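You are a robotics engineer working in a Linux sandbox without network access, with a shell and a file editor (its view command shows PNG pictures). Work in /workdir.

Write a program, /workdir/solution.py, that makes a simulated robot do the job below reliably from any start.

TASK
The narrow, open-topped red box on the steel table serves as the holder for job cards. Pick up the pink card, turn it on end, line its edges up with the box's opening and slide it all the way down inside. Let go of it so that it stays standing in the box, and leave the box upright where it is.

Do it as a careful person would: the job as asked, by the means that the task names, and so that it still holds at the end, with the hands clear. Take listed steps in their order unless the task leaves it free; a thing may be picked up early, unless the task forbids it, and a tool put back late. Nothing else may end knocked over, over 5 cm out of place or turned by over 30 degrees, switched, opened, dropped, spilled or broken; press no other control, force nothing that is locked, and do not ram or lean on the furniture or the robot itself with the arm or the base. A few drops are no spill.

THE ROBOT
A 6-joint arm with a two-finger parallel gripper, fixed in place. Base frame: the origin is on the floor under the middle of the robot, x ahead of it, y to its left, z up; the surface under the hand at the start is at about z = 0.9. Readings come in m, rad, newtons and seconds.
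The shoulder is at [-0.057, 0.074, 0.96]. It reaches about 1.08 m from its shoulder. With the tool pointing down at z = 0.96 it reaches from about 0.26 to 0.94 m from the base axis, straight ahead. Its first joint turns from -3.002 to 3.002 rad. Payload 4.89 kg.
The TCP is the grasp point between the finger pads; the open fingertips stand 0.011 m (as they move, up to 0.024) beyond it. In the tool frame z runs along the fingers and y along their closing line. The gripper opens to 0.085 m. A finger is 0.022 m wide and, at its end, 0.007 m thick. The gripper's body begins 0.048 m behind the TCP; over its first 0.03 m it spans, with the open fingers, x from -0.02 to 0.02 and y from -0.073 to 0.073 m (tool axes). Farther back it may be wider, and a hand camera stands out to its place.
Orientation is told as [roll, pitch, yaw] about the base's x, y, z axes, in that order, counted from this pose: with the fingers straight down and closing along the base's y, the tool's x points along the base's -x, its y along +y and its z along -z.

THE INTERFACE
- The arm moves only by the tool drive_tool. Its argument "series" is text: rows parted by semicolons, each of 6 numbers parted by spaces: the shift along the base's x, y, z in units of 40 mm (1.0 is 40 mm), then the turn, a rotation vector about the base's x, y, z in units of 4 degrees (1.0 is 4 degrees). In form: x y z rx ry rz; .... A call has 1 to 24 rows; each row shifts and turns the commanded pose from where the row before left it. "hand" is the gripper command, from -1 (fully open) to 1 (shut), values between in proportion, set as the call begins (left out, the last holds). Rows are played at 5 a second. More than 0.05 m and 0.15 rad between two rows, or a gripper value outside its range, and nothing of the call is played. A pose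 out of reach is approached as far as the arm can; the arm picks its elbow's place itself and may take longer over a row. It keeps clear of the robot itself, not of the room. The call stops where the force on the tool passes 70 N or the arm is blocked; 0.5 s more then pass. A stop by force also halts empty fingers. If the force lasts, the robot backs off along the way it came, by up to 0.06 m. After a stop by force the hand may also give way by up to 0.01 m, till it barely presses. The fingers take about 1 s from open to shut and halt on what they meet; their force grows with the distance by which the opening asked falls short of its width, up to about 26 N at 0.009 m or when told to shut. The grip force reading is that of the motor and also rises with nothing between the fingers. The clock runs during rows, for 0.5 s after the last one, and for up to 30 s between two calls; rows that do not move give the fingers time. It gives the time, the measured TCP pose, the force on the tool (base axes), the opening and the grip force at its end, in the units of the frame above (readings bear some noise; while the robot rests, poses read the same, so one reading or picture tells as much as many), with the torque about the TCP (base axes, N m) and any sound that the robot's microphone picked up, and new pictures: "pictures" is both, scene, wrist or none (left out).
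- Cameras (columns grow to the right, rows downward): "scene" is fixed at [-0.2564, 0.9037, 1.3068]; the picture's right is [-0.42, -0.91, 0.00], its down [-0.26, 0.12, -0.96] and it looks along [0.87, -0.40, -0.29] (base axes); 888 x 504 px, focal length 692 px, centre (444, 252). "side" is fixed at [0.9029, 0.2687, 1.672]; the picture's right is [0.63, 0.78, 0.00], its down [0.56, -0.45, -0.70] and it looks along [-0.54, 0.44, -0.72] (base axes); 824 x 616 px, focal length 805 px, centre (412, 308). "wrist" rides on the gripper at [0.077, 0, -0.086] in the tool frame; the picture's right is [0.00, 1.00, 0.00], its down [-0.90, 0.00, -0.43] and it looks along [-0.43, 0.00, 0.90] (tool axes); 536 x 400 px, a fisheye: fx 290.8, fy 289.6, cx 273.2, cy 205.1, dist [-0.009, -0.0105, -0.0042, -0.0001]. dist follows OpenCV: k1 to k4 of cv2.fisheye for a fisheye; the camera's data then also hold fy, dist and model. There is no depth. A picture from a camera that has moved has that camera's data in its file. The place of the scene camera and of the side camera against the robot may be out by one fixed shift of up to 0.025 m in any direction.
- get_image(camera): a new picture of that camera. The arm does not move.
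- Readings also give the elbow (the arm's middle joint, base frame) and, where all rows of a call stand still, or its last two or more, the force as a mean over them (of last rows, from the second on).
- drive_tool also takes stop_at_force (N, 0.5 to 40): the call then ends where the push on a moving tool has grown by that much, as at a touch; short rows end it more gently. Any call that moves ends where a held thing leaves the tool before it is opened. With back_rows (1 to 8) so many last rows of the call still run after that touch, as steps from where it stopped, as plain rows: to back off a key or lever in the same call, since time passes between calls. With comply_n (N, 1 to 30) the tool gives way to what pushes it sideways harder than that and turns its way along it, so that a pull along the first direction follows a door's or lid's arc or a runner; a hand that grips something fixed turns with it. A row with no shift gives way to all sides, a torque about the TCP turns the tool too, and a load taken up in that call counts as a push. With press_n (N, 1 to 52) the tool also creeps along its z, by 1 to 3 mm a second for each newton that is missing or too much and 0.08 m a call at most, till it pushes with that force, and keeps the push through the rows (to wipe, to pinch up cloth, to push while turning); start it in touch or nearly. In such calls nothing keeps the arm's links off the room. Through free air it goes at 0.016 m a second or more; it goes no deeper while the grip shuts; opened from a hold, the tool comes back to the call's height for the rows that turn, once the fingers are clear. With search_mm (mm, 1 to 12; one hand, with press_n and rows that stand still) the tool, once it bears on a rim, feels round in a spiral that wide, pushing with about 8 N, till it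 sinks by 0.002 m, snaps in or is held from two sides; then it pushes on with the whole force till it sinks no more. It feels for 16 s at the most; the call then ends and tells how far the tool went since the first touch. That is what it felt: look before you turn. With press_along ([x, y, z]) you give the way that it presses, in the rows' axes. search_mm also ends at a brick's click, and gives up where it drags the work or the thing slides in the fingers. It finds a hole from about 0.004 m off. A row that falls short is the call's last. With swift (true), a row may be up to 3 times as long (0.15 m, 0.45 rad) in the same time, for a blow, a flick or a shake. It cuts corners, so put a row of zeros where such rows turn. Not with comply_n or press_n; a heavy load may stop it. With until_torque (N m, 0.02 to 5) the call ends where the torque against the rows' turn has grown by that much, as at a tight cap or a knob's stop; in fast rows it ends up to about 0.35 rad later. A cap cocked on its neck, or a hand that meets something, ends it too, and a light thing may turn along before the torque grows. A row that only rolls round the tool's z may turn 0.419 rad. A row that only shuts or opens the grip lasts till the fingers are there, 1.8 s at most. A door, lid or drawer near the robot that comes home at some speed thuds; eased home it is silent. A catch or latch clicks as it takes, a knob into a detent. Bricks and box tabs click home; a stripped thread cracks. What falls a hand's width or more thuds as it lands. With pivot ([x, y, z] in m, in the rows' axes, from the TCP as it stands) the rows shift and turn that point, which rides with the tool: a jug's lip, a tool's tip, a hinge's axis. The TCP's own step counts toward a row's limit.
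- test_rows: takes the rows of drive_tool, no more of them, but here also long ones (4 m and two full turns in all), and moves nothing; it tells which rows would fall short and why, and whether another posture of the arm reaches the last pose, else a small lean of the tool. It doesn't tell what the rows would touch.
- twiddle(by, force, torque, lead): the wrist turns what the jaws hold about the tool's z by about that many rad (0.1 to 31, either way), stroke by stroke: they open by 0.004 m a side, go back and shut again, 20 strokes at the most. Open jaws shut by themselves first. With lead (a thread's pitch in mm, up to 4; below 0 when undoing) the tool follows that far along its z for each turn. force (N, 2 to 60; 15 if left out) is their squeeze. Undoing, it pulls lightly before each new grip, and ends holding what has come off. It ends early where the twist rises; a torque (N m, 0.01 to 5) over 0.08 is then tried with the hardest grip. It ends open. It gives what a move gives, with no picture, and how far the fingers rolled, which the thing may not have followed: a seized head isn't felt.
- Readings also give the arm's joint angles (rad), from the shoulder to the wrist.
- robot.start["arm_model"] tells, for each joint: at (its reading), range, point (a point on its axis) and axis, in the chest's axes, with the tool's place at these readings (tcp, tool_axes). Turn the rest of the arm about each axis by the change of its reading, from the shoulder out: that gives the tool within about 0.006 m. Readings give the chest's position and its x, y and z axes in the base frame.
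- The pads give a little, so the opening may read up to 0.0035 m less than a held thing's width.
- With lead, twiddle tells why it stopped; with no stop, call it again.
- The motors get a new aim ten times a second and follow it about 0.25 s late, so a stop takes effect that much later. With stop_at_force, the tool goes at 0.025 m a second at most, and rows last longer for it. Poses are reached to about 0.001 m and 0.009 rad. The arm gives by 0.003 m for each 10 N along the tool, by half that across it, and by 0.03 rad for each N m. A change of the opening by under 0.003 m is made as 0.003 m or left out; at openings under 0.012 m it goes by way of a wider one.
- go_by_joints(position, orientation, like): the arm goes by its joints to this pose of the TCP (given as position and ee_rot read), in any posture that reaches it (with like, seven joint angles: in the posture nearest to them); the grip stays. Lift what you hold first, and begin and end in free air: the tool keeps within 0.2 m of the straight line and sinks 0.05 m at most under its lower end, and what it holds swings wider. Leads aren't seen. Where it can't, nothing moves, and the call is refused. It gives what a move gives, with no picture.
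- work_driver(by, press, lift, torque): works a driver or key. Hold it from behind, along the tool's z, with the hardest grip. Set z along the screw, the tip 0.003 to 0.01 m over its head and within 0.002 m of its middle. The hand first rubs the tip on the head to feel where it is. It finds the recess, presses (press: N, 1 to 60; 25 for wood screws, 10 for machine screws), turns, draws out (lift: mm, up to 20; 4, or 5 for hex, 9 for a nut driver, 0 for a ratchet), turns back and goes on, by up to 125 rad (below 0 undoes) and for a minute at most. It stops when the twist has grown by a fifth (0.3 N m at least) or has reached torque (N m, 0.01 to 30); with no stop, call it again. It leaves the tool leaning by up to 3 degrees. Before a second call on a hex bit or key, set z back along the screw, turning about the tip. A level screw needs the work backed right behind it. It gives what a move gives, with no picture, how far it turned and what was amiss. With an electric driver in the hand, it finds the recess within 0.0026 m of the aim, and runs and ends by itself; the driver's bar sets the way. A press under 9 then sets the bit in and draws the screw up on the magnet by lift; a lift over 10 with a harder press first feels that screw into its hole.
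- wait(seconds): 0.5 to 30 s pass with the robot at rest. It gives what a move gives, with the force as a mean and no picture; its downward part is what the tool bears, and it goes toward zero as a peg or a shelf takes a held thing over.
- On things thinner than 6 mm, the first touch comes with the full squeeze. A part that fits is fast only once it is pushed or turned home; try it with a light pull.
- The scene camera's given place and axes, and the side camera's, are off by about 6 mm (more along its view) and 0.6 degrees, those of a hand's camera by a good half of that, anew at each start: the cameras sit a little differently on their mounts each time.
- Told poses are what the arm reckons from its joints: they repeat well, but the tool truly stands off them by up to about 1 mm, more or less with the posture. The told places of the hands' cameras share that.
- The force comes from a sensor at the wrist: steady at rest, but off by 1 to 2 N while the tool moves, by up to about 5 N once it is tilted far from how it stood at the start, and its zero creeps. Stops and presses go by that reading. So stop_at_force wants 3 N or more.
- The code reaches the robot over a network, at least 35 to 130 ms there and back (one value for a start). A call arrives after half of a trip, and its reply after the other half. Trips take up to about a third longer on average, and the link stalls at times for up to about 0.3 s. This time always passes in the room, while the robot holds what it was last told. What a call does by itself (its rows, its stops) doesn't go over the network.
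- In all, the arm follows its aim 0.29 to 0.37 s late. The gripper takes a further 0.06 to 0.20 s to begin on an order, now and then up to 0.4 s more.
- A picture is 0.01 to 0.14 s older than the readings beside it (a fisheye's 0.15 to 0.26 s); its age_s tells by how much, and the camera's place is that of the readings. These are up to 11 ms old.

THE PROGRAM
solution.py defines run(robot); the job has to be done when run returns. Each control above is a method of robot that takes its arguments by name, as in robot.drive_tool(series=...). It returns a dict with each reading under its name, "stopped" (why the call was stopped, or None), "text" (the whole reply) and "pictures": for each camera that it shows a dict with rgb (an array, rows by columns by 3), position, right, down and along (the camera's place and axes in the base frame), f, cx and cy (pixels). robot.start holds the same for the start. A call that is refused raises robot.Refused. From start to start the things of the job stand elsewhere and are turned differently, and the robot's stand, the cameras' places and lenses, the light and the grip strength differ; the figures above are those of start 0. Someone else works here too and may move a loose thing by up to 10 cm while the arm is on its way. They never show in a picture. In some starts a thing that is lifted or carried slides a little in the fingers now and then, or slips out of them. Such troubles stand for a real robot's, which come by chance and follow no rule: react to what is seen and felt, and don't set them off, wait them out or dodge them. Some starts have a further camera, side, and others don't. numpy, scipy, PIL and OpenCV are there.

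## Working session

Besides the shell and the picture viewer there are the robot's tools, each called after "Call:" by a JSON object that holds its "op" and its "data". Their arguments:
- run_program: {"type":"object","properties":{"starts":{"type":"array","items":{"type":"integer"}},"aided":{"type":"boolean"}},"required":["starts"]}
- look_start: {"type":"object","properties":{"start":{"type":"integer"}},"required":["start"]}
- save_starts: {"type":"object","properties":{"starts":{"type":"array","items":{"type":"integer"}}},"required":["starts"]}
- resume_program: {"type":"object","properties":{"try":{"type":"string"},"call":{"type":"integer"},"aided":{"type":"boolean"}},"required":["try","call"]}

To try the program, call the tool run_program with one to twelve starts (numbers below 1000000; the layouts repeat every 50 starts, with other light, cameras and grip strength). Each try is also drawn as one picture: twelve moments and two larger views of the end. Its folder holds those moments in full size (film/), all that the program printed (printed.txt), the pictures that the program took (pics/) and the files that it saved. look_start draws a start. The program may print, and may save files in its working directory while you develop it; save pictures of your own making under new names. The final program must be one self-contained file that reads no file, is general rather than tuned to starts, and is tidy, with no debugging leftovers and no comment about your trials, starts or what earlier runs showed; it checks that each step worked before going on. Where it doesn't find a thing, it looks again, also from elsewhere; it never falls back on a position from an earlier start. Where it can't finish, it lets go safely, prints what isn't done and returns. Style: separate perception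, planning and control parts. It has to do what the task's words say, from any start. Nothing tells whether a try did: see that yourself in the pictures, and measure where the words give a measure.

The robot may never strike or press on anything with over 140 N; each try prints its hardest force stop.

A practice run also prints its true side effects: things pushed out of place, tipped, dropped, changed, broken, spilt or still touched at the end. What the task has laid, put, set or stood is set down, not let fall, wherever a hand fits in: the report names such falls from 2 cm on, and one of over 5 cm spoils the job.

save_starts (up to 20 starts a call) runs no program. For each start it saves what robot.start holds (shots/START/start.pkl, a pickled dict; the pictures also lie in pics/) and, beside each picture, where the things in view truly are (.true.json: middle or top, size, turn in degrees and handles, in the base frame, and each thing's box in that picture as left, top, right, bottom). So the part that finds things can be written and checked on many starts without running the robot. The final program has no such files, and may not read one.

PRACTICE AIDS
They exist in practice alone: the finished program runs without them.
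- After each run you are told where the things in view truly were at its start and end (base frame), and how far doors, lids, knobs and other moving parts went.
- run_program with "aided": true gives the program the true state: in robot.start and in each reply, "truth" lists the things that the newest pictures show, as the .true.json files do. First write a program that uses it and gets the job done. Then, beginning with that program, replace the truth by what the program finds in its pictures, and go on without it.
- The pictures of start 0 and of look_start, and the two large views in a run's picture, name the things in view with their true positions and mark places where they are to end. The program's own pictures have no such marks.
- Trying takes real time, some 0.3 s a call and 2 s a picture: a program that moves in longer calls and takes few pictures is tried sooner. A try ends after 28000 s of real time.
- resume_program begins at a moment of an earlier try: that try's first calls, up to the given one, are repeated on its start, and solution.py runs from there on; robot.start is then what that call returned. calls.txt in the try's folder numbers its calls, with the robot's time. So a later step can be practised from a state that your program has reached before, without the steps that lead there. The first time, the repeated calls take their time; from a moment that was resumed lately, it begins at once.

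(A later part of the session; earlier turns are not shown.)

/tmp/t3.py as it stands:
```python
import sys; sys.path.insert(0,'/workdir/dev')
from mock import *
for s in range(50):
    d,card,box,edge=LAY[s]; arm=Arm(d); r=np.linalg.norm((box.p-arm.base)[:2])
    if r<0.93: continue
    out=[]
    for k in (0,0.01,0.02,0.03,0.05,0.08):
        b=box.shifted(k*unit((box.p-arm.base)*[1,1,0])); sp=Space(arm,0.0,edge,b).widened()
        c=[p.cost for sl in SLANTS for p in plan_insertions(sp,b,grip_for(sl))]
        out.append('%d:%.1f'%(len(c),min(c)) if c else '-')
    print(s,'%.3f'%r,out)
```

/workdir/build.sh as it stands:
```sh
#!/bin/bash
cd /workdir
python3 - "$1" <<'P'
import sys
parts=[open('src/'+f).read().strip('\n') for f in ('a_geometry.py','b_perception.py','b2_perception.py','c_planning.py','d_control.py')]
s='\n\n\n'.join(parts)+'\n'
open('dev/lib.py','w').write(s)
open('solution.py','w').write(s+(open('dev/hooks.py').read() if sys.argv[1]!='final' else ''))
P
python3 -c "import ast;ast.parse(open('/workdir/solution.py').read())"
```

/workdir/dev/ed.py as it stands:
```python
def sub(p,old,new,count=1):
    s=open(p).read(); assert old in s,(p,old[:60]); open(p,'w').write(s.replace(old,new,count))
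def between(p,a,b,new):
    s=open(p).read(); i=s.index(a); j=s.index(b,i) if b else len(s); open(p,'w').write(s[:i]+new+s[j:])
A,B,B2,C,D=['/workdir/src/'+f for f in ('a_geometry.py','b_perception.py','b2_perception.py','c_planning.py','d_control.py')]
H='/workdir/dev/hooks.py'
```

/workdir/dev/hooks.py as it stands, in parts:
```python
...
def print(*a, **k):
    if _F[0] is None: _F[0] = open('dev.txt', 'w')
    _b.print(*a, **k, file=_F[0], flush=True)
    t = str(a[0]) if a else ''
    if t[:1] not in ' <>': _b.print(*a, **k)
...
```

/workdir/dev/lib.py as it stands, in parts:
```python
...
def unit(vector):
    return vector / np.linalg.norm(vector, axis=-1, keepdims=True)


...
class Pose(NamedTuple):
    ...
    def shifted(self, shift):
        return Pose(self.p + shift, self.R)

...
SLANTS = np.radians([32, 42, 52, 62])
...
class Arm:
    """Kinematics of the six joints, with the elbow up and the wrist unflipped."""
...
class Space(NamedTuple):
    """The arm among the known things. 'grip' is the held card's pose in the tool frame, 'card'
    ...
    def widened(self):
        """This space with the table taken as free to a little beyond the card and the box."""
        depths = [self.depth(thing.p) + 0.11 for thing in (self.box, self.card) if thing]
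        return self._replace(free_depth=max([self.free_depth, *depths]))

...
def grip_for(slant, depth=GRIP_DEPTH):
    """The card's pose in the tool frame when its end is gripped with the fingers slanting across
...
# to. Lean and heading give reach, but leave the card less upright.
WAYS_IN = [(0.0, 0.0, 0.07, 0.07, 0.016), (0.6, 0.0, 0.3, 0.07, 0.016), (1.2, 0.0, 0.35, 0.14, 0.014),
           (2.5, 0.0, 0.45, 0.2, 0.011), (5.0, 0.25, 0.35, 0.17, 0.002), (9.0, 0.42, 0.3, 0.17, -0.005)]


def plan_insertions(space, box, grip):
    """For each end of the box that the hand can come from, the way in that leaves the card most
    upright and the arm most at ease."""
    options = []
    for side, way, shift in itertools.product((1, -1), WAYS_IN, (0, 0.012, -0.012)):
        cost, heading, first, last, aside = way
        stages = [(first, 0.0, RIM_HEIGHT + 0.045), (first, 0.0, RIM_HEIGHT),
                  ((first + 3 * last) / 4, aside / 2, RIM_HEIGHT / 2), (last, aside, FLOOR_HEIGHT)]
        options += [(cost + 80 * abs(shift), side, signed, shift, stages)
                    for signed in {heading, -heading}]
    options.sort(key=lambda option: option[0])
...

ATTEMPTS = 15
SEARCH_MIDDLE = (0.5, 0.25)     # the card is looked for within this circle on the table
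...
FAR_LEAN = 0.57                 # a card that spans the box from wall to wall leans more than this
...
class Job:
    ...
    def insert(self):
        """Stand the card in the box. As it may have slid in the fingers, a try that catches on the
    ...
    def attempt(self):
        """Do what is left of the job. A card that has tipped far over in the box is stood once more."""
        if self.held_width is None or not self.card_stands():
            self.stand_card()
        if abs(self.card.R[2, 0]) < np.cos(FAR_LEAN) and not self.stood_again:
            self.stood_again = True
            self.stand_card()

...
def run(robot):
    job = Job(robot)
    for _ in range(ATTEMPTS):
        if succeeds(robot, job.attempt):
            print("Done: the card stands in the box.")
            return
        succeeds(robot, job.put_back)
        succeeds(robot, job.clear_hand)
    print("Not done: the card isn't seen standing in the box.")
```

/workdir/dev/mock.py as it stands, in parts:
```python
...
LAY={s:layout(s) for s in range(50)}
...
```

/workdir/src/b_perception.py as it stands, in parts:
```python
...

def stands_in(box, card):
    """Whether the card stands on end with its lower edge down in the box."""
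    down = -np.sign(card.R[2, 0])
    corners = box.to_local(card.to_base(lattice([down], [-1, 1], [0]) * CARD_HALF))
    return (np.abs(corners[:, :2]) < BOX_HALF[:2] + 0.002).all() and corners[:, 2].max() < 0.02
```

```bash
cd /workdir && for s in 323 325; do grep -B14 "didn't close" runs/052_start$s/dev.txt | grep -v '^<' | cut -c1-140 | tail -7; done; echo; grep -B2 -A1 -E "#.*w 0.00.*held thing left" runs/052_start331/dev.txt | grep -v '^[<>]' | cut -c1-135 | sed 's/: the held.*//; s/TRUE job card//'; grep plan_approach runs/052_start331/dev.txt | cut -c1-60 | uniq | head -30
```

```text
    #60 t82.0 rows10  [0.4563, 0.2502, 0.9726] F [3.1, 0.0, -4.1] w 0.0184 0.1  
    #61 t83.8 rows6  [0.4563, 0.2501, 0.9021] F [4.0, 0.4, -3.4] w 0.0184 0.0  
      TRUE job card [0.586 0.131 0.901] yaw -45.0 tilt 0 [0.9, 0.902] 
>>>>> grasp
    #62 t88.3 rows19 {'stop_at_force': 4.0} [0.4969, 0.2127, 0.9022] F [2.9, 0.3, -4.2] w 0.0184 0.0  
    #63 t90.5 rows6 {'hand': 1.0} [0.497, 0.2128, 0.9022] F [3.5, -0.2, -4.4] w 0.0 32.4  
Setback: the fingers didn't close on the card.
    #64 t92.3 rows10  [0.1996, 0.3884, 0.9723] F [-0.1, 0.7, 3.8] w 0.0184 0.1  
    #65 t94.2 rows6  [0.2, 0.3871, 0.903] F [-0.1, 0.8, 3.7] w 0.0184 0.1  
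      TRUE job card [0.367 0.383 0.901] yaw -177.0 tilt 0 [0.9, 0.902] 
>>>>> grasp
    #66 t98.7 rows19 {'stop_at_force': 4.0} [0.2556, 0.3915, 0.9033] F [-0.7, 1.1, 3.0] w 0.0184 0.1  
    #67 t100.9 rows6 {'hand': 1.0} [0.2556, 0.3914, 0.9033] F [-0.8, 0.8, 3.6] w 0.0 31.4  
Setback: the fingers didn't close on the card.

    plan_approach pick c2.28 y0.40 yaw1 sl42 s1 slide hold 1
    plan_approach pick c2.16 y0.41 yaw-1 sl42 s1 slide hold 
    plan_approach pick c2.20 y0.37 yaw-1 sl42 s1 slide hold 
    plan_approach pick c2.24 y0.33 yaw-1 sl42 s1 slide hold 
    plan_approach pick c2.14 y0.43 yaw-1 sl42 s1 slide hold 
    plan_approach pick c2.45 y0.43 yaw-1 sl42 s1 slide hold 
    plan_approach pick c2.27 y0.43 yaw-1 sl42 s1 slide hold 
    plan_approach pick c2.19 y0.43 yaw-1 sl42 s1 slide hold 
    plan_approach pick c2.22 y0.32 yaw-1 sl42 s1 slide hold 
    plan_approach pick c2.21 y0.36 yaw-1 sl42 s1 slide hold 
    plan_approach pick c2.16 y0.37 yaw-1 sl42 s1 slide hold 
    plan_approach pick c2.22 y0.33 yaw-1 sl42 s1 slide hold 
```

```bash
cd /workdir && awk '/>>> insert/{f=1} /<<< insert/{f=0} f' runs/052_start331/dev.txt | grep -v '^[<>]' | grep -v picture | sed 's/: the held.*//; s/TRUE job card//' | cut -c1-120 | head -48
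```

```text
    #90 t127.0 rows24  [0.3601, 0.3803, 0.9922] F [3.5, -1.7, -0.8] w 0.0 23.1 stopped in row 14
       [0.382 0.315 0.901] yaw -19.0 tilt 0 [0.9, 0.902] INHAND [ -2.8 -91.9 -27.5] ext 0.072
    #154 t229.4 rows24  [0.409, 0.4111, 1.0352] F [1.8, -0.2, -0.3] w 0.0026 22.7  
       [0.432 0.377 1.005] yaw -55.0 tilt 86 [0.942, 1.067] INHAND [-0.7 -0.6 -0.3] ext 0.125
    #155 t233.5 rows17  [0.3109, 0.527, 1.1378] F [-1.9, 0.6, 1.8] w 0.0026 23.6  
       [0.312 0.538 1.082] yaw 46.0 tilt 94 [1.017, 1.147] INHAND [ 4.9 -2.3  0.4] ext 0.127
       [0.313 0.538 1.082] yaw 45.0 tilt 94 [1.016, 1.147] INHAND [ 4.9 -2.4 -0.4] ext 0.127
    #159 t237.0 rows13  [0.3895, 0.5345, 1.075] F [-0.8, 0.2, 1.5] w 0.0 23.9 stopped in row 7
    #240 t360.2 rows24  [0.384, 0.396, 1.035] F [0.9, -0.6, -1.3] w 0.0026 23.0  
       [0.398 0.359 0.999] yaw -67.0 tilt 101 [0.932, 1.065] INHAND [ 0.4 -6.6 -0.3] ext 0.124
    #241 t364.5 rows18  [0.3108, 0.5262, 1.1384] F [-1.4, -0.2, 1.8] w 0.0026 23.1  
       [0.311 0.546 1.083] yaw 83.0 tilt 86 [1.013, 1.153] INHAND [  4.6 -11.3  -0.3] ext 0.127
    #245 t368.4 rows13  [0.3747, 0.5622, 1.1171] F [-1.3, -0.4, 2.2] w 0.0 23.8 stopped in row 9
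       [0.414 0.589 0.901] yaw 12.0 tilt 0 [0.9, 0.902] INHAND [167.  -26.7 -14.8] ext 0.131
    #325 t484.0 rows24  [0.3987, 0.3848, 1.0226] F [1.8, -1.0, -1.6] w 0.0026 23.6  
       [0.421 0.346 0.996] yaw -58.0 tilt 76 [0.938, 1.054] INHAND [ 0.1 -2.1 -0.4] ext 0.113
    #326 t488.9 rows21  [0.3092, 0.5251, 1.1379] F [-1.1, 0.9, 1.8] w 0.0026 23.3  
       [0.311 0.536 1.088] yaw 39.0 tilt 94 [1.023, 1.152] INHAND [-0.9 -2.2 -0.4] ext 0.127
       [0.311 0.536 1.087] yaw 38.0 tilt 94 [1.023, 1.152] INHAND [-0.2 -2.2 -0.3] ext 0.127
    #330 t492.6 rows13  [0.375, 0.5617, 1.1174] F [-1.1, 0.1, 2.2] w 0.0 23.8 stopped in row 9
       [0.253 0.432 0.978] yaw -2.0 tilt 180 [0.976, 0.979] 
    #426 t629.5 rows24  [0.3595, 0.3876, 1.0086] F [4.0, -1.8, -1.4] w 0.0 23.6 stopped in row 13
       [0.352 0.319 0.901] yaw -28.0 tilt 180 [0.9, 0.902] INHAND [ -19.2 -110.4  -36.3] ext 0.059
    #490 t730.4 rows24  [0.3916, 0.3968, 1.024] F [1.6, -0.7, -1.2] w 0.0 23.2 stopped in row 23
    #554 t832.1 rows24  [0.3848, 0.3953, 1.0299] F [1.9, -1.3, -1.5] w 0.0 14.3  
       [0.395 0.379 0.901] yaw -52.0 tilt 180 [0.9, 0.902] INHAND [  18.1 -100.9  -18.9] ext 0.120
    #555 t832.5 rows18  [0.3848, 0.3954, 1.0299] F [1.7, -1.2, -1.2] w 0.0 23.3 stopped in row 1
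    #619 t933.8 rows24  [0.3775, 0.3865, 1.0156] F [2.7, -1.0, -1.4] w 0.0 23.4 stopped in row 23
       [0.377 0.323 0.901] yaw -38.0 tilt 180 [0.9, 0.902] INHAND [ 29.6 -94.6  11.8] ext 0.104
    #683 t1033.8 rows24  [0.3866, 0.3776, 1.0323] F [1.9, -0.9, -1.2] w 0.0026 23.0  
       [0.406 0.34  1.005] yaw -62.0 tilt 98 [0.943, 1.066] INHAND [-1.1  1.1 -0. ] ext 0.122
    #684 t1037.9 rows17  [0.3114, 0.5272, 1.1388] F [-1.2, 0.1, 1.8] w 0.0026 23.4  
       [0.313 0.536 1.084] yaw 36.0 tilt 86 [1.019, 1.148] INHAND [ 3.9 -0.1  0.3] ext 0.127
       [0.314 0.536 1.084] yaw 35.0 tilt 86 [1.019, 1.148] INHAND [ 3.8 -0.2 -0.3] ext 0.127
    #688 t1042.7 rows13  [0.3009, 0.5935, 1.138] F [-0.6, 0.6, 1.7] w 0.0026 22.8  
       [0.303 0.602 1.083] yaw 32.0 tilt 86 [1.019, 1.147] INHAND [4.1 0.  0.1] ext 0.127
    #689 t1048.2 rows24 {'stop_at_force': 4.0} [0.2941, 0.5918, 1.056] F [-1.2, 0.6, 2.1] w 0.0026 23.1  
       [0.296 0.601 1.001] yaw 39.0 tilt 86 [0.936, 1.066] INHAND [ 4.2 -0.3 -0.2] ext 0.127
    #690 t1050.9 rows14 {'stop_at_force': 4.0} [0.287, 0.5899, 1.0225] F [-0.9, 0.3, 2.7] w 0.0026 22.9 stopped in row 1
       [0.289 0.599 0.967] yaw 37.0 tilt 86 [0.903, 1.032] INHAND [ 4.7 -0.2 -0.1] ext 0.127
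       [0.289 0.599 0.968] yaw 37.0 tilt 86 [0.903, 1.032] 
    #693 t1054.6 rows6 {'hand': -0.06} [0.2869, 0.5898, 1.0225] F [-1.1, -0.1, 2.3] w 0.0448 0.1  
       [0.283 0.6   0.966] yaw 12.0 tilt 81 [0.903, 1.029] 
    #694 t1057.3 rows10  [0.2797, 0.529, 1.0991] F [-0.4, 0.4, 1.3] w 0.0448 0.0  
```

View /workdir/runs/052_start331/film.png

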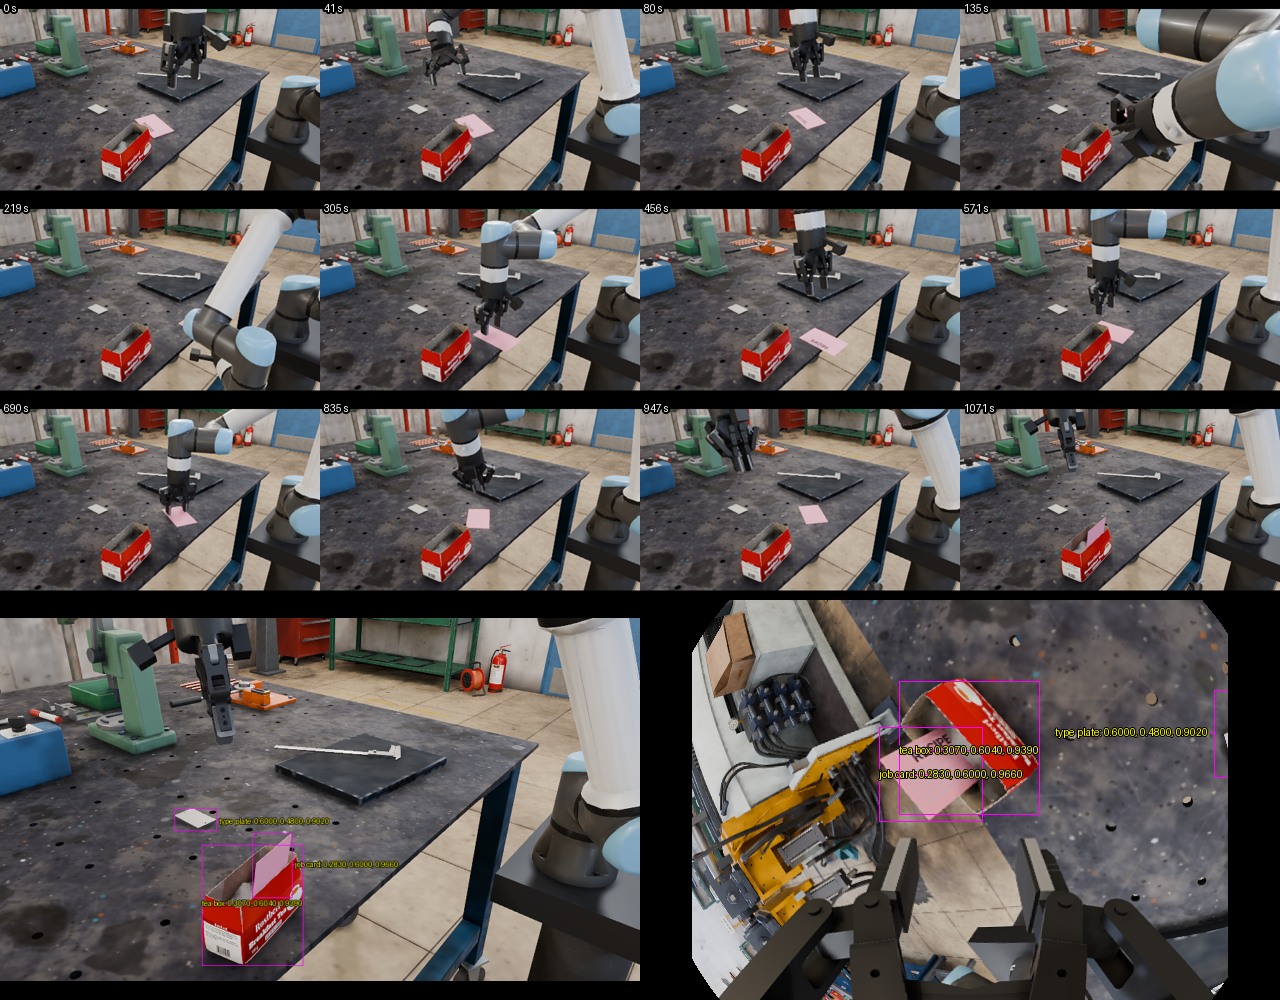

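Call:
{"op": "run_program", "data": {"starts": [335,336,337,338,339,340,341,342,343,344,345,346], "aided": true}}

```text
start 335: the program ran to its end; ended at 323 s after 210 calls; force stops 0; side effects: none; picture: runs/053_start335/film.png
truly, at the start (base frame, m): job card middle [0.7, 0.46, 0.901], turned 176.0 degrees; tea box top [0.482, 0.523, 0.903], turned 60.0 degrees; tea box middle [0.482, 0.523, 0.939], turned 60.0 degrees
truly, at the end (base frame, m): job card middle [0.46, 0.534, 0.966], turned 150.0 degrees; tea box top [0.482, 0.523, 0.903], turned 60.0 degrees; tea box middle [0.482, 0.523, 0.939], turned 60.0 degrees; type plate middle [0.7, 0.389, 0.902], turned 0.0 degrees
truly, parts that move: fixture power switch turns from 0 (shut) to 90 (open) degrees: 0 at the start, 0 to 0 on the way, 0 at the end; fixture test button slides from 0 (shut) to 5 (open) mm: -0 at the start, -0 to -0 on the way, -0 at the end; caliper slide slides from 0 (shut) to 140 (open) mm: 0 at the start, 0 to 0 on the way, 0 at the end
Setback: a move was stopped (stopped in row 7: the held thing left the tool; the commanded pose is now the measured one).
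Done: the card stands in the box.
END tilt 84 [0.903, 1.029]

start 336: the program ran to its end; ended at 512 s after 307 calls; force stops 0; side effects: none; picture: runs/053_start336/film.png
truly, at the start (base frame, m): job card middle [0.299, 0.413, 0.901], turned -12.0 degrees; tea box top [0.334, 0.667, 0.903], turned 52.0 degrees; steel setting plate middle [0.517, 0.13, 0.909], turned -4.0 degrees; caliper slide middle [0.501, 0.064, 0.923], slid to 0.0 (shut 0.0, open 0.14); vernier caliper middle [0.603, 0.111, 0.92], turned 29.0 degrees; type plate middle [0.6, 0.532, 0.902], turned 0.0 degrees
truly, at the end (base frame, m): job card middle [0.313, 0.68, 0.966], turned 142.0 degrees; tea box top [0.334, 0.667, 0.903], turned 52.0 degrees; tea box middle [0.334, 0.667, 0.939], turned 52.0 degrees; type plate middle [0.6, 0.532, 0.902], turned 0.0 degrees; steel setting plate middle [0.517, 0.13, 0.909], turned -4.0 degrees
truly, parts that move: caliper slide slides from 0 (shut) to 140 (open) mm: 0 at the start, 0 to 0 on the way, 0 at the end
Setback: a move was stopped (stopped in row 8: the held thing left the tool; the commanded pose is now the measured one).
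Setback: a move was stopped (stopped in row 24: the held thing left the tool; the commanded pose is now the measured one).
Setback: a move was stopped (stopped in row 6: the held thing left the tool; the commanded pose is now the measured one).
Done: the card stands in the box.
END tilt 84 [0.903, 1.029]

start 337: the program ran to its end; ended at 162 s after 98 calls; force stops 0; side effects: none; picture: runs/053_start337/film.png
truly, at the start (base frame, m): job card middle [0.412, 0.689, 0.901], turned 86.0 degrees
truly, at the end (base frame, m): job card middle [0.546, 0.915, 0.965], turned -169.0 degrees; tea box middle [0.567, 0.93, 0.939], turned -79.0 degrees; type plate middle [0.65, 0.557, 0.902], turned 0.0 degrees
truly, parts that move: fixture power switch turns from 0 (shut) to 90 (open) degrees: 0 at the start, 0 to 0 on the way, 0 at the end; fixture test button slides from 0 (shut) to 5 (open) mm: -0 at the start, -0 to -0 on the way, -0 at the end
Done: the card stands in the box.
END tilt 78 [0.903, 1.027]

start 338: the program ran to its end; ended at 279 s after 180 calls; force stops 0; side effects: none; picture: runs/053_start338/film.png
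truly, at the start (base frame, m): job card middle [0.51, 0.388, 0.901], turned 92.0 degrees; tea box top [0.35, 0.418, 0.903], turned 144.0 degrees; type plate middle [0.65, 0.27, 0.902], turned 0.0 degrees; steel setting plate middle [0.567, -0.133, 0.909], turned -4.0 degrees; tea box middle [0.35, 0.418, 0.939], turned 144.0 degrees; vernier caliper middle [0.653, -0.152, 0.92], turned 29.0 degrees; caliper slide middle [0.551, -0.199, 0.923], slid to 0.0 (shut 0.0, open 0.14)
truly, at the end (base frame, m): job card middle [0.369, 0.435, 0.966], turned 54.0 degrees; tea box middle [0.35, 0.418, 0.939], turned 144.0 degrees; type plate middle [0.65, 0.27, 0.902], turned 0.0 degrees
truly, parts that move: caliper slide slides from 0 (shut) to 140 (open) mm: 0 at the start, 0 to 0 on the way, 0 at the end
Setback: a move was stopped (stopped in row 17: the held thing left the tool; the commanded pose is now the measured one).
Done: the card stands in the box.
END tilt 99 [0.903, 1.029]

start 339: the program ran to its end; ended at 146 s after 92 calls; force stops 0; side effects: none; picture: runs/053_start339/film.png
truly, at the start (base frame, m): job card middle [0.321, 0.334, 0.901], turned -75.0 degrees; tea box top [0.541, 0.496, 0.903], turned 95.0 degrees; tea box middle [0.541, 0.496, 0.939], turned 95.0 degrees
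truly, at the end (base frame, m): job card middle [0.517, 0.491, 0.966], turned 5.0 degrees; tea box top [0.541, 0.496, 0.903], turned 95.0 degrees; type plate middle [0.6, 0.383, 0.902], turned 0.0 degrees; tea box middle [0.541, 0.496, 0.939], turned 95.0 degrees
truly, parts that move: caliper slide slides from 0 (shut) to 140 (open) mm: 0 at the start, 0 to 0 on the way, 0 at the end
Done: the card stands in the box.
END tilt 98 [0.903, 1.029]

start 340: the program ran to its end; ended at 181 s after 114 calls; force stops 0; side effects: none; picture: runs/053_start340/film.png
truly, at the start (base frame, m): job card middle [0.69, 0.526, 0.901], turned -155.0 degrees; tea box top [0.824, 0.566, 0.903], turned 95.0 degrees; steel setting plate middle [0.694, 0.027, 0.909], turned -4.0 degrees; caliper slide middle [0.678, -0.039, 0.923], slid to 0.0 (shut 0.0, open 0.14); vernier caliper middle [0.78, 0.008, 0.92], turned 29.0 degrees
truly, at the end (base frame, m): job card middle [0.8, 0.565, 0.966], turned -174.0 degrees; tea box top [0.824, 0.566, 0.903], turned 95.0 degrees; type plate middle [0.776, 0.43, 0.902], turned 0.0 degrees; tea box middle [0.824, 0.566, 0.939], turned 95.0 degrees; arbor press lever middle [1.046, 0.422, 1.265], turned to -0.0 degrees (shut 0.0, open 85.0); fixture power switch middle [0.995, 0.65, 1.024], turned to 0.0 degrees (shut 0.0, open 90.0); arbor press ram middle [1.11, 0.37, 1.128], slid to -0.0 (shut 0.0, open 0.042); fixture test button middle [0.995, 0.8, 1.02], slid to -0.0 (shut 0.0, open 0.005); steel setting plate middle [0.694, 0.027, 0.909], turned -4.0 degrees
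truly, parts that move: caliper slide slides from 0 (shut) to 140 (open) mm: 0 at the start, 0 to 0 on the way, 0 at the end; fixture power switch turns from 0 (shut) to 90 (open) degrees: 0 at the start, 0 to 0 on the way, 0 at the end; arbor press lever turns from 0 (shut) to 85 (open) degrees: -0 at the start, -0 to -0 on the way, -0 at the end; arbor press ram slides from 0 (shut) to 42 (open) mm: -0 at the start, -0 to -0 on the way, -0 at the end; front toggle clamp turns from 0 (shut) to 80 (open) degrees: -0 at the start, -0 to -0 on the way, -0 at the end; fixture test button slides from 0 (shut) to 5 (open) mm: -0 at the start, -0 to -0 on the way, -0 at the end
Done: the card stands in the box.
END tilt 98 [0.903, 1.029]

start 341: the program ran to its end; ended at 291 s after 183 calls; force stops 0; side effects: none; picture: runs/053_start341/film.png
truly, at the start (base frame, m): job card middle [0.378, -0.343, 0.901], turned 29.0 degrees; tea box top [0.785, -0.301, 0.903], turned -5.0 degrees; type plate middle [0.464, -0.597, 0.902], turned -45.0 degrees
truly, at the end (base frame, m): job card middle [0.787, -0.277, 0.966], turned -95.0 degrees; tea box top [0.785, -0.301, 0.903], turned -5.0 degrees; tea box middle [0.785, -0.301, 0.939], turned -5.0 degrees
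truly, parts that move: fixture test button slides from 0 (shut) to 5 (open) mm: -0 at the start, -0 to -0 on the way, -0 at the end; fixture power switch turns from 0 (shut) to 90 (open) degrees: 0 at the start, 0 to 0 on the way, 0 at the end
Setback: the fingers didn't close on the card.
Done: the card stands in the box.
END tilt 80 [0.903, 1.028]

start 342: the program ran to its end; ended at 286 s after 180 calls; force stops 0; side effects: none; picture: runs/053_start342/film.png
truly, at the start (base frame, m): job card middle [0.435, 0.478, 0.901], turned 138.0 degrees; tea box top [0.79, 0.76, 0.903], turned -177.0 degrees; caliper slide middle [0.622, 0.011, 0.923], slid to 0.0 (shut 0.0, open 0.14); steel setting plate middle [0.638, 0.077, 0.909], turned -4.0 degrees; vernier caliper middle [0.724, 0.058, 0.92], turned 29.0 degrees
truly, at the end (base frame, m): job card middle [0.792, 0.736, 0.966], turned -87.0 degrees; tea box top [0.79, 0.76, 0.903], turned -177.0 degrees; tea box middle [0.79, 0.76, 0.939], turned -177.0 degrees; type plate middle [0.721, 0.48, 0.902], turned 0.0 degrees; fixture power switch middle [0.995, 0.7, 1.024], turned to 0.0 degrees (shut 0.0, open 90.0); fixture test button middle [0.995, 0.85, 1.02], slid to -0.0 (shut 0.0, open 0.005); arbor press lever middle [1.046, 0.472, 1.265], turned to -0.0 degrees (shut 0.0, open 85.0); front toggle clamp middle [1.122, 0.752, 0.979], turned to -0.0 degrees (shut 0.0, open 80.0); arbor press ram middle [1.11, 0.42, 1.128], slid to -0.0 (shut 0.0, open 0.042)
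truly, parts that move: caliper slide slides from 0 (shut) to 140 (open) mm: 0 at the start, 0 to 0 on the way, 0 at the end; fixture power switch turns from 0 (shut) to 90 (open) degrees: 0 at the start, 0 to 0 on the way, 0 at the end; fixture test button slides from 0 (shut) to 5 (open) mm: -0 at the start, -0 to -0 on the way, -0 at the end; arbor press lever turns from 0 (shut) to 85 (open) degrees: -0 at the start, -0 to -0 on the way, -0 at the end; arbor press ram slides from 0 (shut) to 42 (open) mm: -0 at the start, -0 to -0 on the way, -0 at the end; front toggle clamp turns from 0 (shut) to 80 (open) degrees: -0 at the start, -0 to -0 on the way, -0 at the end; side toggle clamp turns from 0 (shut) to 80 (open) degrees: -0 at the start, -0 to -0 on the way, -0 at the end
Setback: a move was stopped (stopped in row 20: the held thing left the tool; the commanded pose is now the measured one).
Done: the card stands in the box.
END tilt 81 [0.903, 1.029]

start 343: the program ran to its end; ended at 489 s after 287 calls; force stops 0; side effects: none; picture: runs/053_start343/film.png
truly, at the start (base frame, m): job card middle [0.369, 0.815, 0.901], turned 138.0 degrees; tea box top [0.552, 0.865, 0.903], turned -13.0 degrees
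truly, at the end (base frame, m): job card middle [0.542, 0.86, 0.954], turned 77.0 degrees; tea box top [0.552, 0.866, 0.903], turned -13.0 degrees; tea box middle [0.552, 0.866, 0.939], turned -13.0 degrees; type plate middle [0.6, 0.58, 0.902], turned 0.0 degrees
truly, parts that move: fixture power switch turns from 0 (shut) to 90 (open) degrees: 0 at the start, 0 to 0 on the way, 0 at the end; fixture test button slides from 0 (shut) to 5 (open) mm: -0 at the start, -0 to -0 on the way, -0 at the end
Setback: a move was stopped (stopped in row 24: the held thing left the tool; the commanded pose is now the measured one).
Setback: a move was stopped (stopped in row 11: the held thing left the tool; the commanded pose is now the measured one).
Done: the card stands in the box.
END tilt 54 [0.902, 1.006]

start 344: the program ran to its end; ended at 264 s after 167 calls; force stops 0; side effects: none; picture: runs/053_start344/film.png
truly, at the start (base frame, m): job card middle [0.457, 0.327, 0.901], turned 118.0 degrees; tea box top [0.481, 0.811, 0.903], turned -36.0 degrees; type plate middle [0.524, 0.43, 0.902], turned 0.0 degrees; steel setting plate middle [0.441, 0.027, 0.909], turned -4.0 degrees; vernier caliper middle [0.527, 0.008, 0.92], turned 29.0 degrees
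truly, at the end (base frame, m): job card middle [0.468, 0.791, 0.965], turned -126.0 degrees; tea box top [0.481, 0.811, 0.903], turned -36.0 degrees; tea box middle [0.481, 0.811, 0.939], turned -36.0 degrees; type plate middle [0.524, 0.43, 0.902], turned 0.0 degrees
truly, parts that move: caliper slide slides from 0 (shut) to 140 (open) mm: 0 at the start, 0 to 0 on the way, 0 at the end
Setback: a move was stopped (stopped in row 19: the held thing left the tool; the commanded pose is now the measured one).
Done: the card stands in the box.
END tilt 101 [0.903, 1.028]

start 345: the program ran to its end; ended at 182 s after 118 calls; force stops 0; side effects: none; picture: runs/053_start345/film.png
truly, at the start (base frame, m): job card middle [0.503, 0.344, 0.901], turned 73.0 degrees; tea box top [0.592, 0.49, 0.903], turned -135.0 degrees; tea box middle [0.592, 0.49, 0.939], turned -135.0 degrees; type plate middle [0.65, 0.264, 0.902], turned 0.0 degrees
truly, at the end (base frame, m): job card middle [0.575, 0.507, 0.966], turned -45.0 degrees; tea box top [0.592, 0.49, 0.903], turned -135.0 degrees; type plate middle [0.65, 0.264, 0.902], turned 0.0 degrees; tea box middle [0.592, 0.49, 0.939], turned -135.0 degrees
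Done: the card stands in the box.
END tilt 100 [0.903, 1.028]

start 346: the program ran to its end; ended at 152 s after 94 calls; force stops 0; side effects: none; picture: runs/053_start346/film.png
truly, at the start (base frame, m): job card middle [0.425, 0.252, 0.901], turned 108.0 degrees; tea box top [0.596, 0.394, 0.903], turned 73.0 degrees; steel setting plate middle [0.517, -0.13, 0.909], turned -4.0 degrees; vernier caliper middle [0.603, -0.149, 0.92], turned 29.0 degrees; caliper slide middle [0.501, -0.196, 0.923], slid to 0.0 (shut 0.0, open 0.14); type plate middle [0.6, 0.272, 0.902], turned 0.0 degrees
truly, at the end (base frame, m): job card middle [0.572, 0.4, 0.966], turned 163.0 degrees; tea box top [0.596, 0.394, 0.903], turned 72.0 degrees; type plate middle [0.6, 0.272, 0.902], turned 0.0 degrees; tea box middle [0.596, 0.394, 0.939], turned 72.0 degrees; steel setting plate middle [0.517, -0.13, 0.909], turned -4.0 degrees
truly, parts that move: caliper slide slides from 0 (shut) to 140 (open) mm: 0 at the start, 0 to 0 on the way, 0 at the end
Done: the card stands in the box.
END tilt 98 [0.903, 1.029]
```

```bash
cd /workdir && awk '/Setback/{n++} n>=1' runs/053_start343/dev.txt | awk '/>>> insert/{f=1} f' | grep -v '^<' | grep -v picture | sed 's/: the held.*//; s/: the force.*//; s/TRUE job card//' | cut -c1-125 | awk '/take_from_table/{s=1} />>> insert/{s=0} !s' | head -90
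```

```text
>>> insert
>>>> line_up
       [0.249 0.531 0.977] yaw -172.0 tilt 180 [0.976, 0.979] 
    #169 t276.6 rows24  [0.3758, 0.5946, 0.9922] F [-0.7, -0.9, -0.1] w 0.0023 17.4  
       [0.394 0.547 0.989] yaw 110.0 tilt 81 [0.946, 1.032] INHAND [-0.5  0.4  0.6] ext 0.086
    #170 t279.6 rows24  [0.3889, 0.6702, 1.027] F [0.7, -0.7, -0.1] w 0.0 18.5 stopped in row 11
       [0.416 0.612 0.901] yaw 92.0 tilt 0 [0.9, 0.902] INHAND [ 55.6 -81.1  26.5] ext 0.113
Setback: a move was stopped (stopped in row 11
> put_back
> clear_hand
>> let_go
    #171 t282.0 rows6 {'hand': 0.58} [0.3889, 0.6705, 1.0269] F [0.4, -0.5, 0.2] w 0.0179 0.1  
    #172 t283.8 rows5  [0.3887, 0.6703, 1.0667] F [0.3, -1.3, 0.2] w 0.0179 0.0  
> attempt
>>> inspect_box
    #174 t286.3 rows8  [0.4825, 0.7773, 1.1376] F [0.9, -0.7, -0.4] w 0.0179 0.0  
    #178 t291.7 rows16  [0.577, 0.7319, 1.1187] F [0.0, 0.5, 0.6] w 0.0179 0.1  
    #182 t297.0 rows15  [0.3709, 0.8401, 1.0672] F [1.1, -2.0, 0.7] w 0.0179 0.1  
>> stand_card
>>> insert
>>>> line_up
    #232 t385.2 rows24  [0.3736, 0.5949, 0.9928] F [-0.3, -0.4, 0.3] w 0.0023 17.3  
       [0.394 0.549 0.99 ] yaw -67.0 tilt 98 [0.946, 1.034] INHAND [-1.3  0.5  0.1] ext 0.087
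    #233 t390.8 rows24  [0.4437, 0.7483, 1.081] F [1.0, -1.9, -0.1] w 0.0023 18.0  
       [0.444 0.74  1.032] yaw -125.0 tilt 100 [0.963, 1.1] INHAND [-1.8  0.9  0.1] ext 0.137
    #234 t393.3 rows9  [0.4445, 0.8001, 1.1321] F [1.2, -1.9, 0.7] w 0.0023 17.7  
       [0.452 0.817 1.085] yaw 92.0 tilt 70 [1.025, 1.146] INHAND [-1.   0.4 -0.4] ext 0.120
    #238 t398.2 rows12  [0.5457, 0.8287, 1.1309] F [1.6, -1.6, 0.1] w 0.0023 17.9  
       [0.553 0.846 1.084] yaw 92.0 tilt 70 [1.024, 1.145] INHAND [-1.   0.7  0.3] ext 0.120
>>>> lower
    #239 t403.7 rows24 {'stop_at_force': 4.0} [0.5459, 0.8434, 1.0517] F [1.3, -2.3, 0.7] w 0.0023 17.0  
       [0.553 0.854 1.003] yaw 93.0 tilt 78 [0.941, 1.066] INHAND [-1.2  0.9 -0.2] ext 0.125
    #240 t406.9 rows13 {'stop_at_force': 4.0} [0.5457, 0.8482, 1.0146] F [0.6, -3.0, 1.8] w 0.0023 16.8 stopped in row 13
       [0.553 0.857 0.966] yaw 93.0 tilt 80 [0.903, 1.029] INHAND [-1.6  0.9  0.3] ext 0.126
>>>> let_go
    #243 t410.7 rows6 {'hand': -0.06} [0.546, 0.8481, 1.0139] F [1.0, -1.9, 0.4] w 0.0447 0.0  
       [0.551 0.849 0.961] yaw 83.0 tilt 68 [0.902, 1.021] 
    #244 t413.4 rows10  [0.4925, 0.8158, 1.0851] F [1.1, -1.3, 0.2] w 0.0447 0.1  
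       [0.549 0.857 0.954] yaw 77.0 tilt 54 [0.902, 1.006] 
>>>> inspect_box
    #246 t417.0 rows13  [0.4838, 0.778, 1.1374] F [1.4, -0.1, 0.8] w 0.0447 0.2  
    #250 t422.4 rows16  [0.5779, 0.7306, 1.118] F [1.2, 0.4, -0.1] w 0.0447 0.2  
    #254 t427.5 rows15  [0.3726, 0.8407, 1.067] F [0.9, -1.8, 0.0] w 0.0447 0.1  
>> stand_card
>>> take_from_box
    #257 t432.1 rows6 {'hand': 0.34} [0.3727, 0.8407, 1.0669] F [1.1, -1.8, 0.2] w 0.0281 0.0  
    #259 t438.0 rows24  [0.4356, 0.8468, 1.0345] F [0.7, -1.7, 0.0] w 0.0281 0.1  
    #260 t441.4 rows13  [0.4878, 0.8205, 1.0259] F [0.4, -1.6, 0.2] w 0.0281 0.0  
>>>> grasp
    #261 t445.9 rows19 {'stop_at_force': 4.0} [0.5345, 0.8318, 0.9955] F [0.5, -2.6, 0.7] w 0.0281 0.0  
    #262 t448.5 rows6 {'hand': 1.0} [0.5342, 0.8315, 0.9989] F [1.0, -1.2, 5.6] w 0.0023 18.1  
       [0.545 0.859 0.96 ] yaw 91.0 tilt 53 [0.904, 1.015] 
      TRUE tea box [0.554 0.871 0.903] yaw -14.0 tilt None None 
      TRUE tea box [0.554 0.87  0.939] yaw -14.0 tilt 0 [0.9, 0.978] 
    #263 t450.8 rows8  [0.5193, 0.751, 1.1031] F [1.0, -1.6, 0.6] w 0.0023 17.1  
       [0.53  0.778 1.063] yaw 91.0 tilt 54 [1.007, 1.119] INHAND [-1.8  2.1 -0.6] ext 0.106
      TRUE tea box [0.552 0.866 0.903] yaw -13.0 tilt None None 
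>>> insert
>>>> line_up
    #265 t454.0 rows10  [0.4437, 0.7981, 1.1317] F [0.9, -1.7, 0.2] w 0.0023 17.3  
       [0.449 0.815 1.086] yaw 110.0 tilt 70 [1.022, 1.15] INHAND [-2.3  2.4  0.2] ext 0.120
    #269 t458.8 rows12  [0.5462, 0.8273, 1.1316] F [0.3, -2.0, 0.6] w 0.0023 17.4  
       [0.553 0.845 1.083] yaw 105.0 tilt 70 [1.02, 1.146] INHAND [ 0.7  1.  -0.1] ext 0.120
>>>> lower
    #270 t464.4 rows24 {'stop_at_force': 4.0} [0.5446, 0.8421, 1.0525] F [1.0, -1.9, 0.5] w 0.0023 17.7  
       [0.551 0.853 1.002] yaw 114.0 tilt 77 [0.936, 1.067] INHAND [ 0.6  1.2 -0.5] ext 0.125
    #271 t467.3 rows13 {'stop_at_force': 4.0} [0.5443, 0.8468, 1.0196] F [0.2, -2.2, 2.2] w 0.0023 17.1 stopped in row 11
       [0.551 0.856 0.968] yaw 118.0 tilt 80 [0.903, 1.034] INHAND [ 1.4  1.1 -0.1] ext 0.125
       [0.552 0.855 0.969] yaw 119.0 tilt 80 [0.903, 1.035] INHAND [ 0.6  0.3 -0.2] ext 0.126
>>>> let_go
    #274 t471.1 rows6 {'hand': -0.06} [0.5448, 0.8463, 1.0199] F [0.6, -1.3, 0.7] w 0.0447 0.1  
       [0.542 0.849 0.963] yaw 80.0 tilt 70 [0.902, 1.023] 
    #275 t473.8 rows10  [0.4919, 0.8141, 1.0893] F [1.1, -1.7, 0.5] w 0.0447 0.1  
       [0.542 0.86  0.954] yaw 77.0 tilt 54 [0.902, 1.006] 
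>>>> inspect_box
    #277 t477.4 rows13  [0.4828, 0.7765, 1.1372] F [0.8, -0.9, 0.1] w 0.0447 0.1  
    #281 t482.7 rows16  [0.579, 0.7291, 1.1182] F [-0.4, 0.2, 0.9] w 0.0447 0.0  
    #285 t487.9 rows15  [0.3713, 0.839, 1.0673] F [1.3, -1.8, 0.4] w 0.0447 0.2  
Done: the card stands in the box.
```

```bash
cd /workdir && grep -h "END tilt" runs/0*/printed.txt | awk '{t=$3; if(t>90)t=180-t; print 90-t}' | sort -n | uniq -c | tr '\n' ';'; cat > /tmp/t6.py <<'E'
import sys; sys.path.insert(0,'/workdir/dev')
from mock import *
def margin(arm,edge,box,sl,way,shifts):
    lib.WAYS_IN=[way]; u=unit((box.p-arm.base)*[1,1,0]); best=None
    for k in np.arange(0.08,-0.061,-0.004):
        b=box.shifted(k*u); sp=Space(arm,0.0,edge,b).widened()
        if plan_insertions(sp,b,grip_for(sl)): return '%3.0f'%(1000*k)
    return '  -'
WAYS=list(lib.WAYS_IN[1:5])+[(4,0.0,0.45,0.25,0.007),(4,0.08,0.45,0.17,0.010)]
print()
for s in (2,19,20,37,42,43):
    d,card,box,edge=LAY[s]; arm=Arm(d)
    print(s,' | '.join(' '.join(margin(arm,edge,box,sl,w,0) for sl in SLANTS) for w in WAYS))
E
python /tmp/t6.py; grep -E "plan_approach|<<<< measure_box" runs/053_start343/dev.txt | cut -c1-100 | uniq
```

```text
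      4 5;     14 6;     26 7;     29 8;     30 9;     15 10;     13 11;      6 12;      3 13;      4 14;      1 15;      1 17;      5 36;      6 37;     16 90;
2 -16   8  24  32 |  -0  20  36  40 |  12  32  44  48 |  -4  28  48  60 |  20  40  52  52 |   8  32  48  52
19 -40 -28 -20 -12 | -12  -4   4   8 |   8  16  20  20 |  24  40  52  56 |  24  28  32  32 |   8  20  28  32
20 -24 -16 -12  -8 |   4   8   8   8 |  24  24  24  24 |  40  52  56  56 |  40  40  36  32 |  24  32  32  36
37 -48 -20  -0  12 | -32  -8  12  20 | -20   4  20  28 | -40  -8  16  28 | -12  12  24  32 | -24   4  20  28
42 -48 -24  -8  -0 | -32 -12   4   8 | -16   4  16  16 | -32  -4  16  28 |  -8   8  20  20 | -20  -0  16  20
43 -52 -40 -28 -24 | -28 -16 -12 -12 |  -8  -0  -0  -0 |   4  16  24  24 |   4   8   8   4 |  -8  -0   4   4
<<<< measure_box cpu 0.5 | card err 0.3 0.6 mm -0.8 deg | box err 0.2 3.9 mm -0.8 deg | edge 0.2550 
    plan_approach pick c8.58 y0.54 yaw9 sl52 s1 slide hold 180 (0.369 0.816 -43) (0.329 0.678 -17) (
    plan_approach pick c8.60 y0.53 yaw8 sl52 s1 slide hold 180 (0.369 0.816 -43) (0.332 0.674 -17) (
    plan_approach pick c8.03 y0.53 yaw8 sl52 s1 slide hold 180 (0.295 0.536 8) (0.295 0.536 8) (0.25
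<<<< measure_box cpu 0.5 | card err 0.1 -0.2 mm -0.5 deg | box err 0.1 3.6 mm -0.8 deg | edge 0.2548
    plan_approach pick c8.44 y0.54 yaw8 sl52 s1 slide hold 180 (0.448 0.755 -70) (0.371 0.647 -31) (
    plan_approach pick c8.05 y0.53 yaw8 sl52 s1 slide hold 180 (0.299 0.545 6) (0.295 0.534 8) (0.25
<<<< measure_box cpu 0.5 | card err 0.3 0.6 mm -0.5 deg | box err 1.4 3.4 mm -0.7 deg | edge 0.2548 
    plan_approach pick c8.17 y0.54 yaw8 sl52 s1 slide hold 180 (0.416 0.613 92) (0.295 0.538 8) (0.2
```

```bash
cd /workdir && python - <<'E'
import sys; sys.path.insert(0,'dev')
from ed import *
between(C,"WAYS_IN = [","\n\ndef plan_insertions","""WAYS_IN = [(0.0, 0.0, 0.07, 0.07, 0.016), (0.6, 0.0, 0.3, 0.07, 0.016), (1.2, 0.0, 0.35, 0.14, 0.014),
           (2.5, 0.0, 0.45, 0.2, 0.011), (4.5, 0.0, 0.45, 0.245, 0.009), (7.0, 0.0, 0.45, 0.29, 0.006),
           (11.0, 0.25, 0.35, 0.17, 0.004), (15.0, 0.42, 0.3, 0.17, -0.003)]
""")
sub(D,"ATTEMPTS = 15","ATTEMPTS = 20")
sub(B,'''def stands_in(''','''def lean_of(card):
    """The angle between the card's length and the vertical."""
    return np.arccos(min(abs(card.R[2, 0]), 1.0))


def stands_in(''')
sub(D,"if abs(self.card.R[2, 0]) < np.cos(FAR_LEAN) and","if lean_of(self.card) > FAR_LEAN and")
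sub(D,'''            print("Done: the card stands in the box.")
''','''            lean = np.degrees(lean_of(job.card))
            print(f"Done: the card stands in the box, leaning by about {lean:.0f} degrees.")
''')
E
./build.sh dev; python /tmp/t3.py
```

```text
0 1.031 ['3:0.3', '3:0.6', '3:1.0', '2:1.5', '1:3.2', '-']
2 1.025 ['4:1.3', '4:1.7', '4:2.2', '3:2.8', '2:5.3', '-']
3 0.973 ['4:0.0', '4:0.0', '4:0.0', '4:0.0', '4:0.1', '3:1.2']
18 1.050 ['3:1.3', '3:1.7', '3:2.3', '2:3.3', '-', '-']
19 0.976 ['4:3.3', '4:4.3', '4:4.8', '4:6.7', '3:13.1', '-']
20 0.936 ['8:2.2', '8:3.3', '8:3.7', '7:5.6', '4:8.6', '-']
37 1.059 ['3:2.2', '3:2.9', '2:4.0', '1:7.1', '-', '-']
40 0.951 ['4:0.6', '4:0.6', '4:0.6', '4:0.9', '4:1.7', '4:3.1']
42 1.054 ['3:2.9', '3:4.0', '2:7.1', '1:13.8', '-', '-']
43 0.995 ['4:4.3', '4:6.4', '3:9.8', '2:16.2', '-', '-']
48 0.989 ['4:0.0', '4:0.0', '4:0.0', '4:0.0', '3:0.6', '2:2.1']
```

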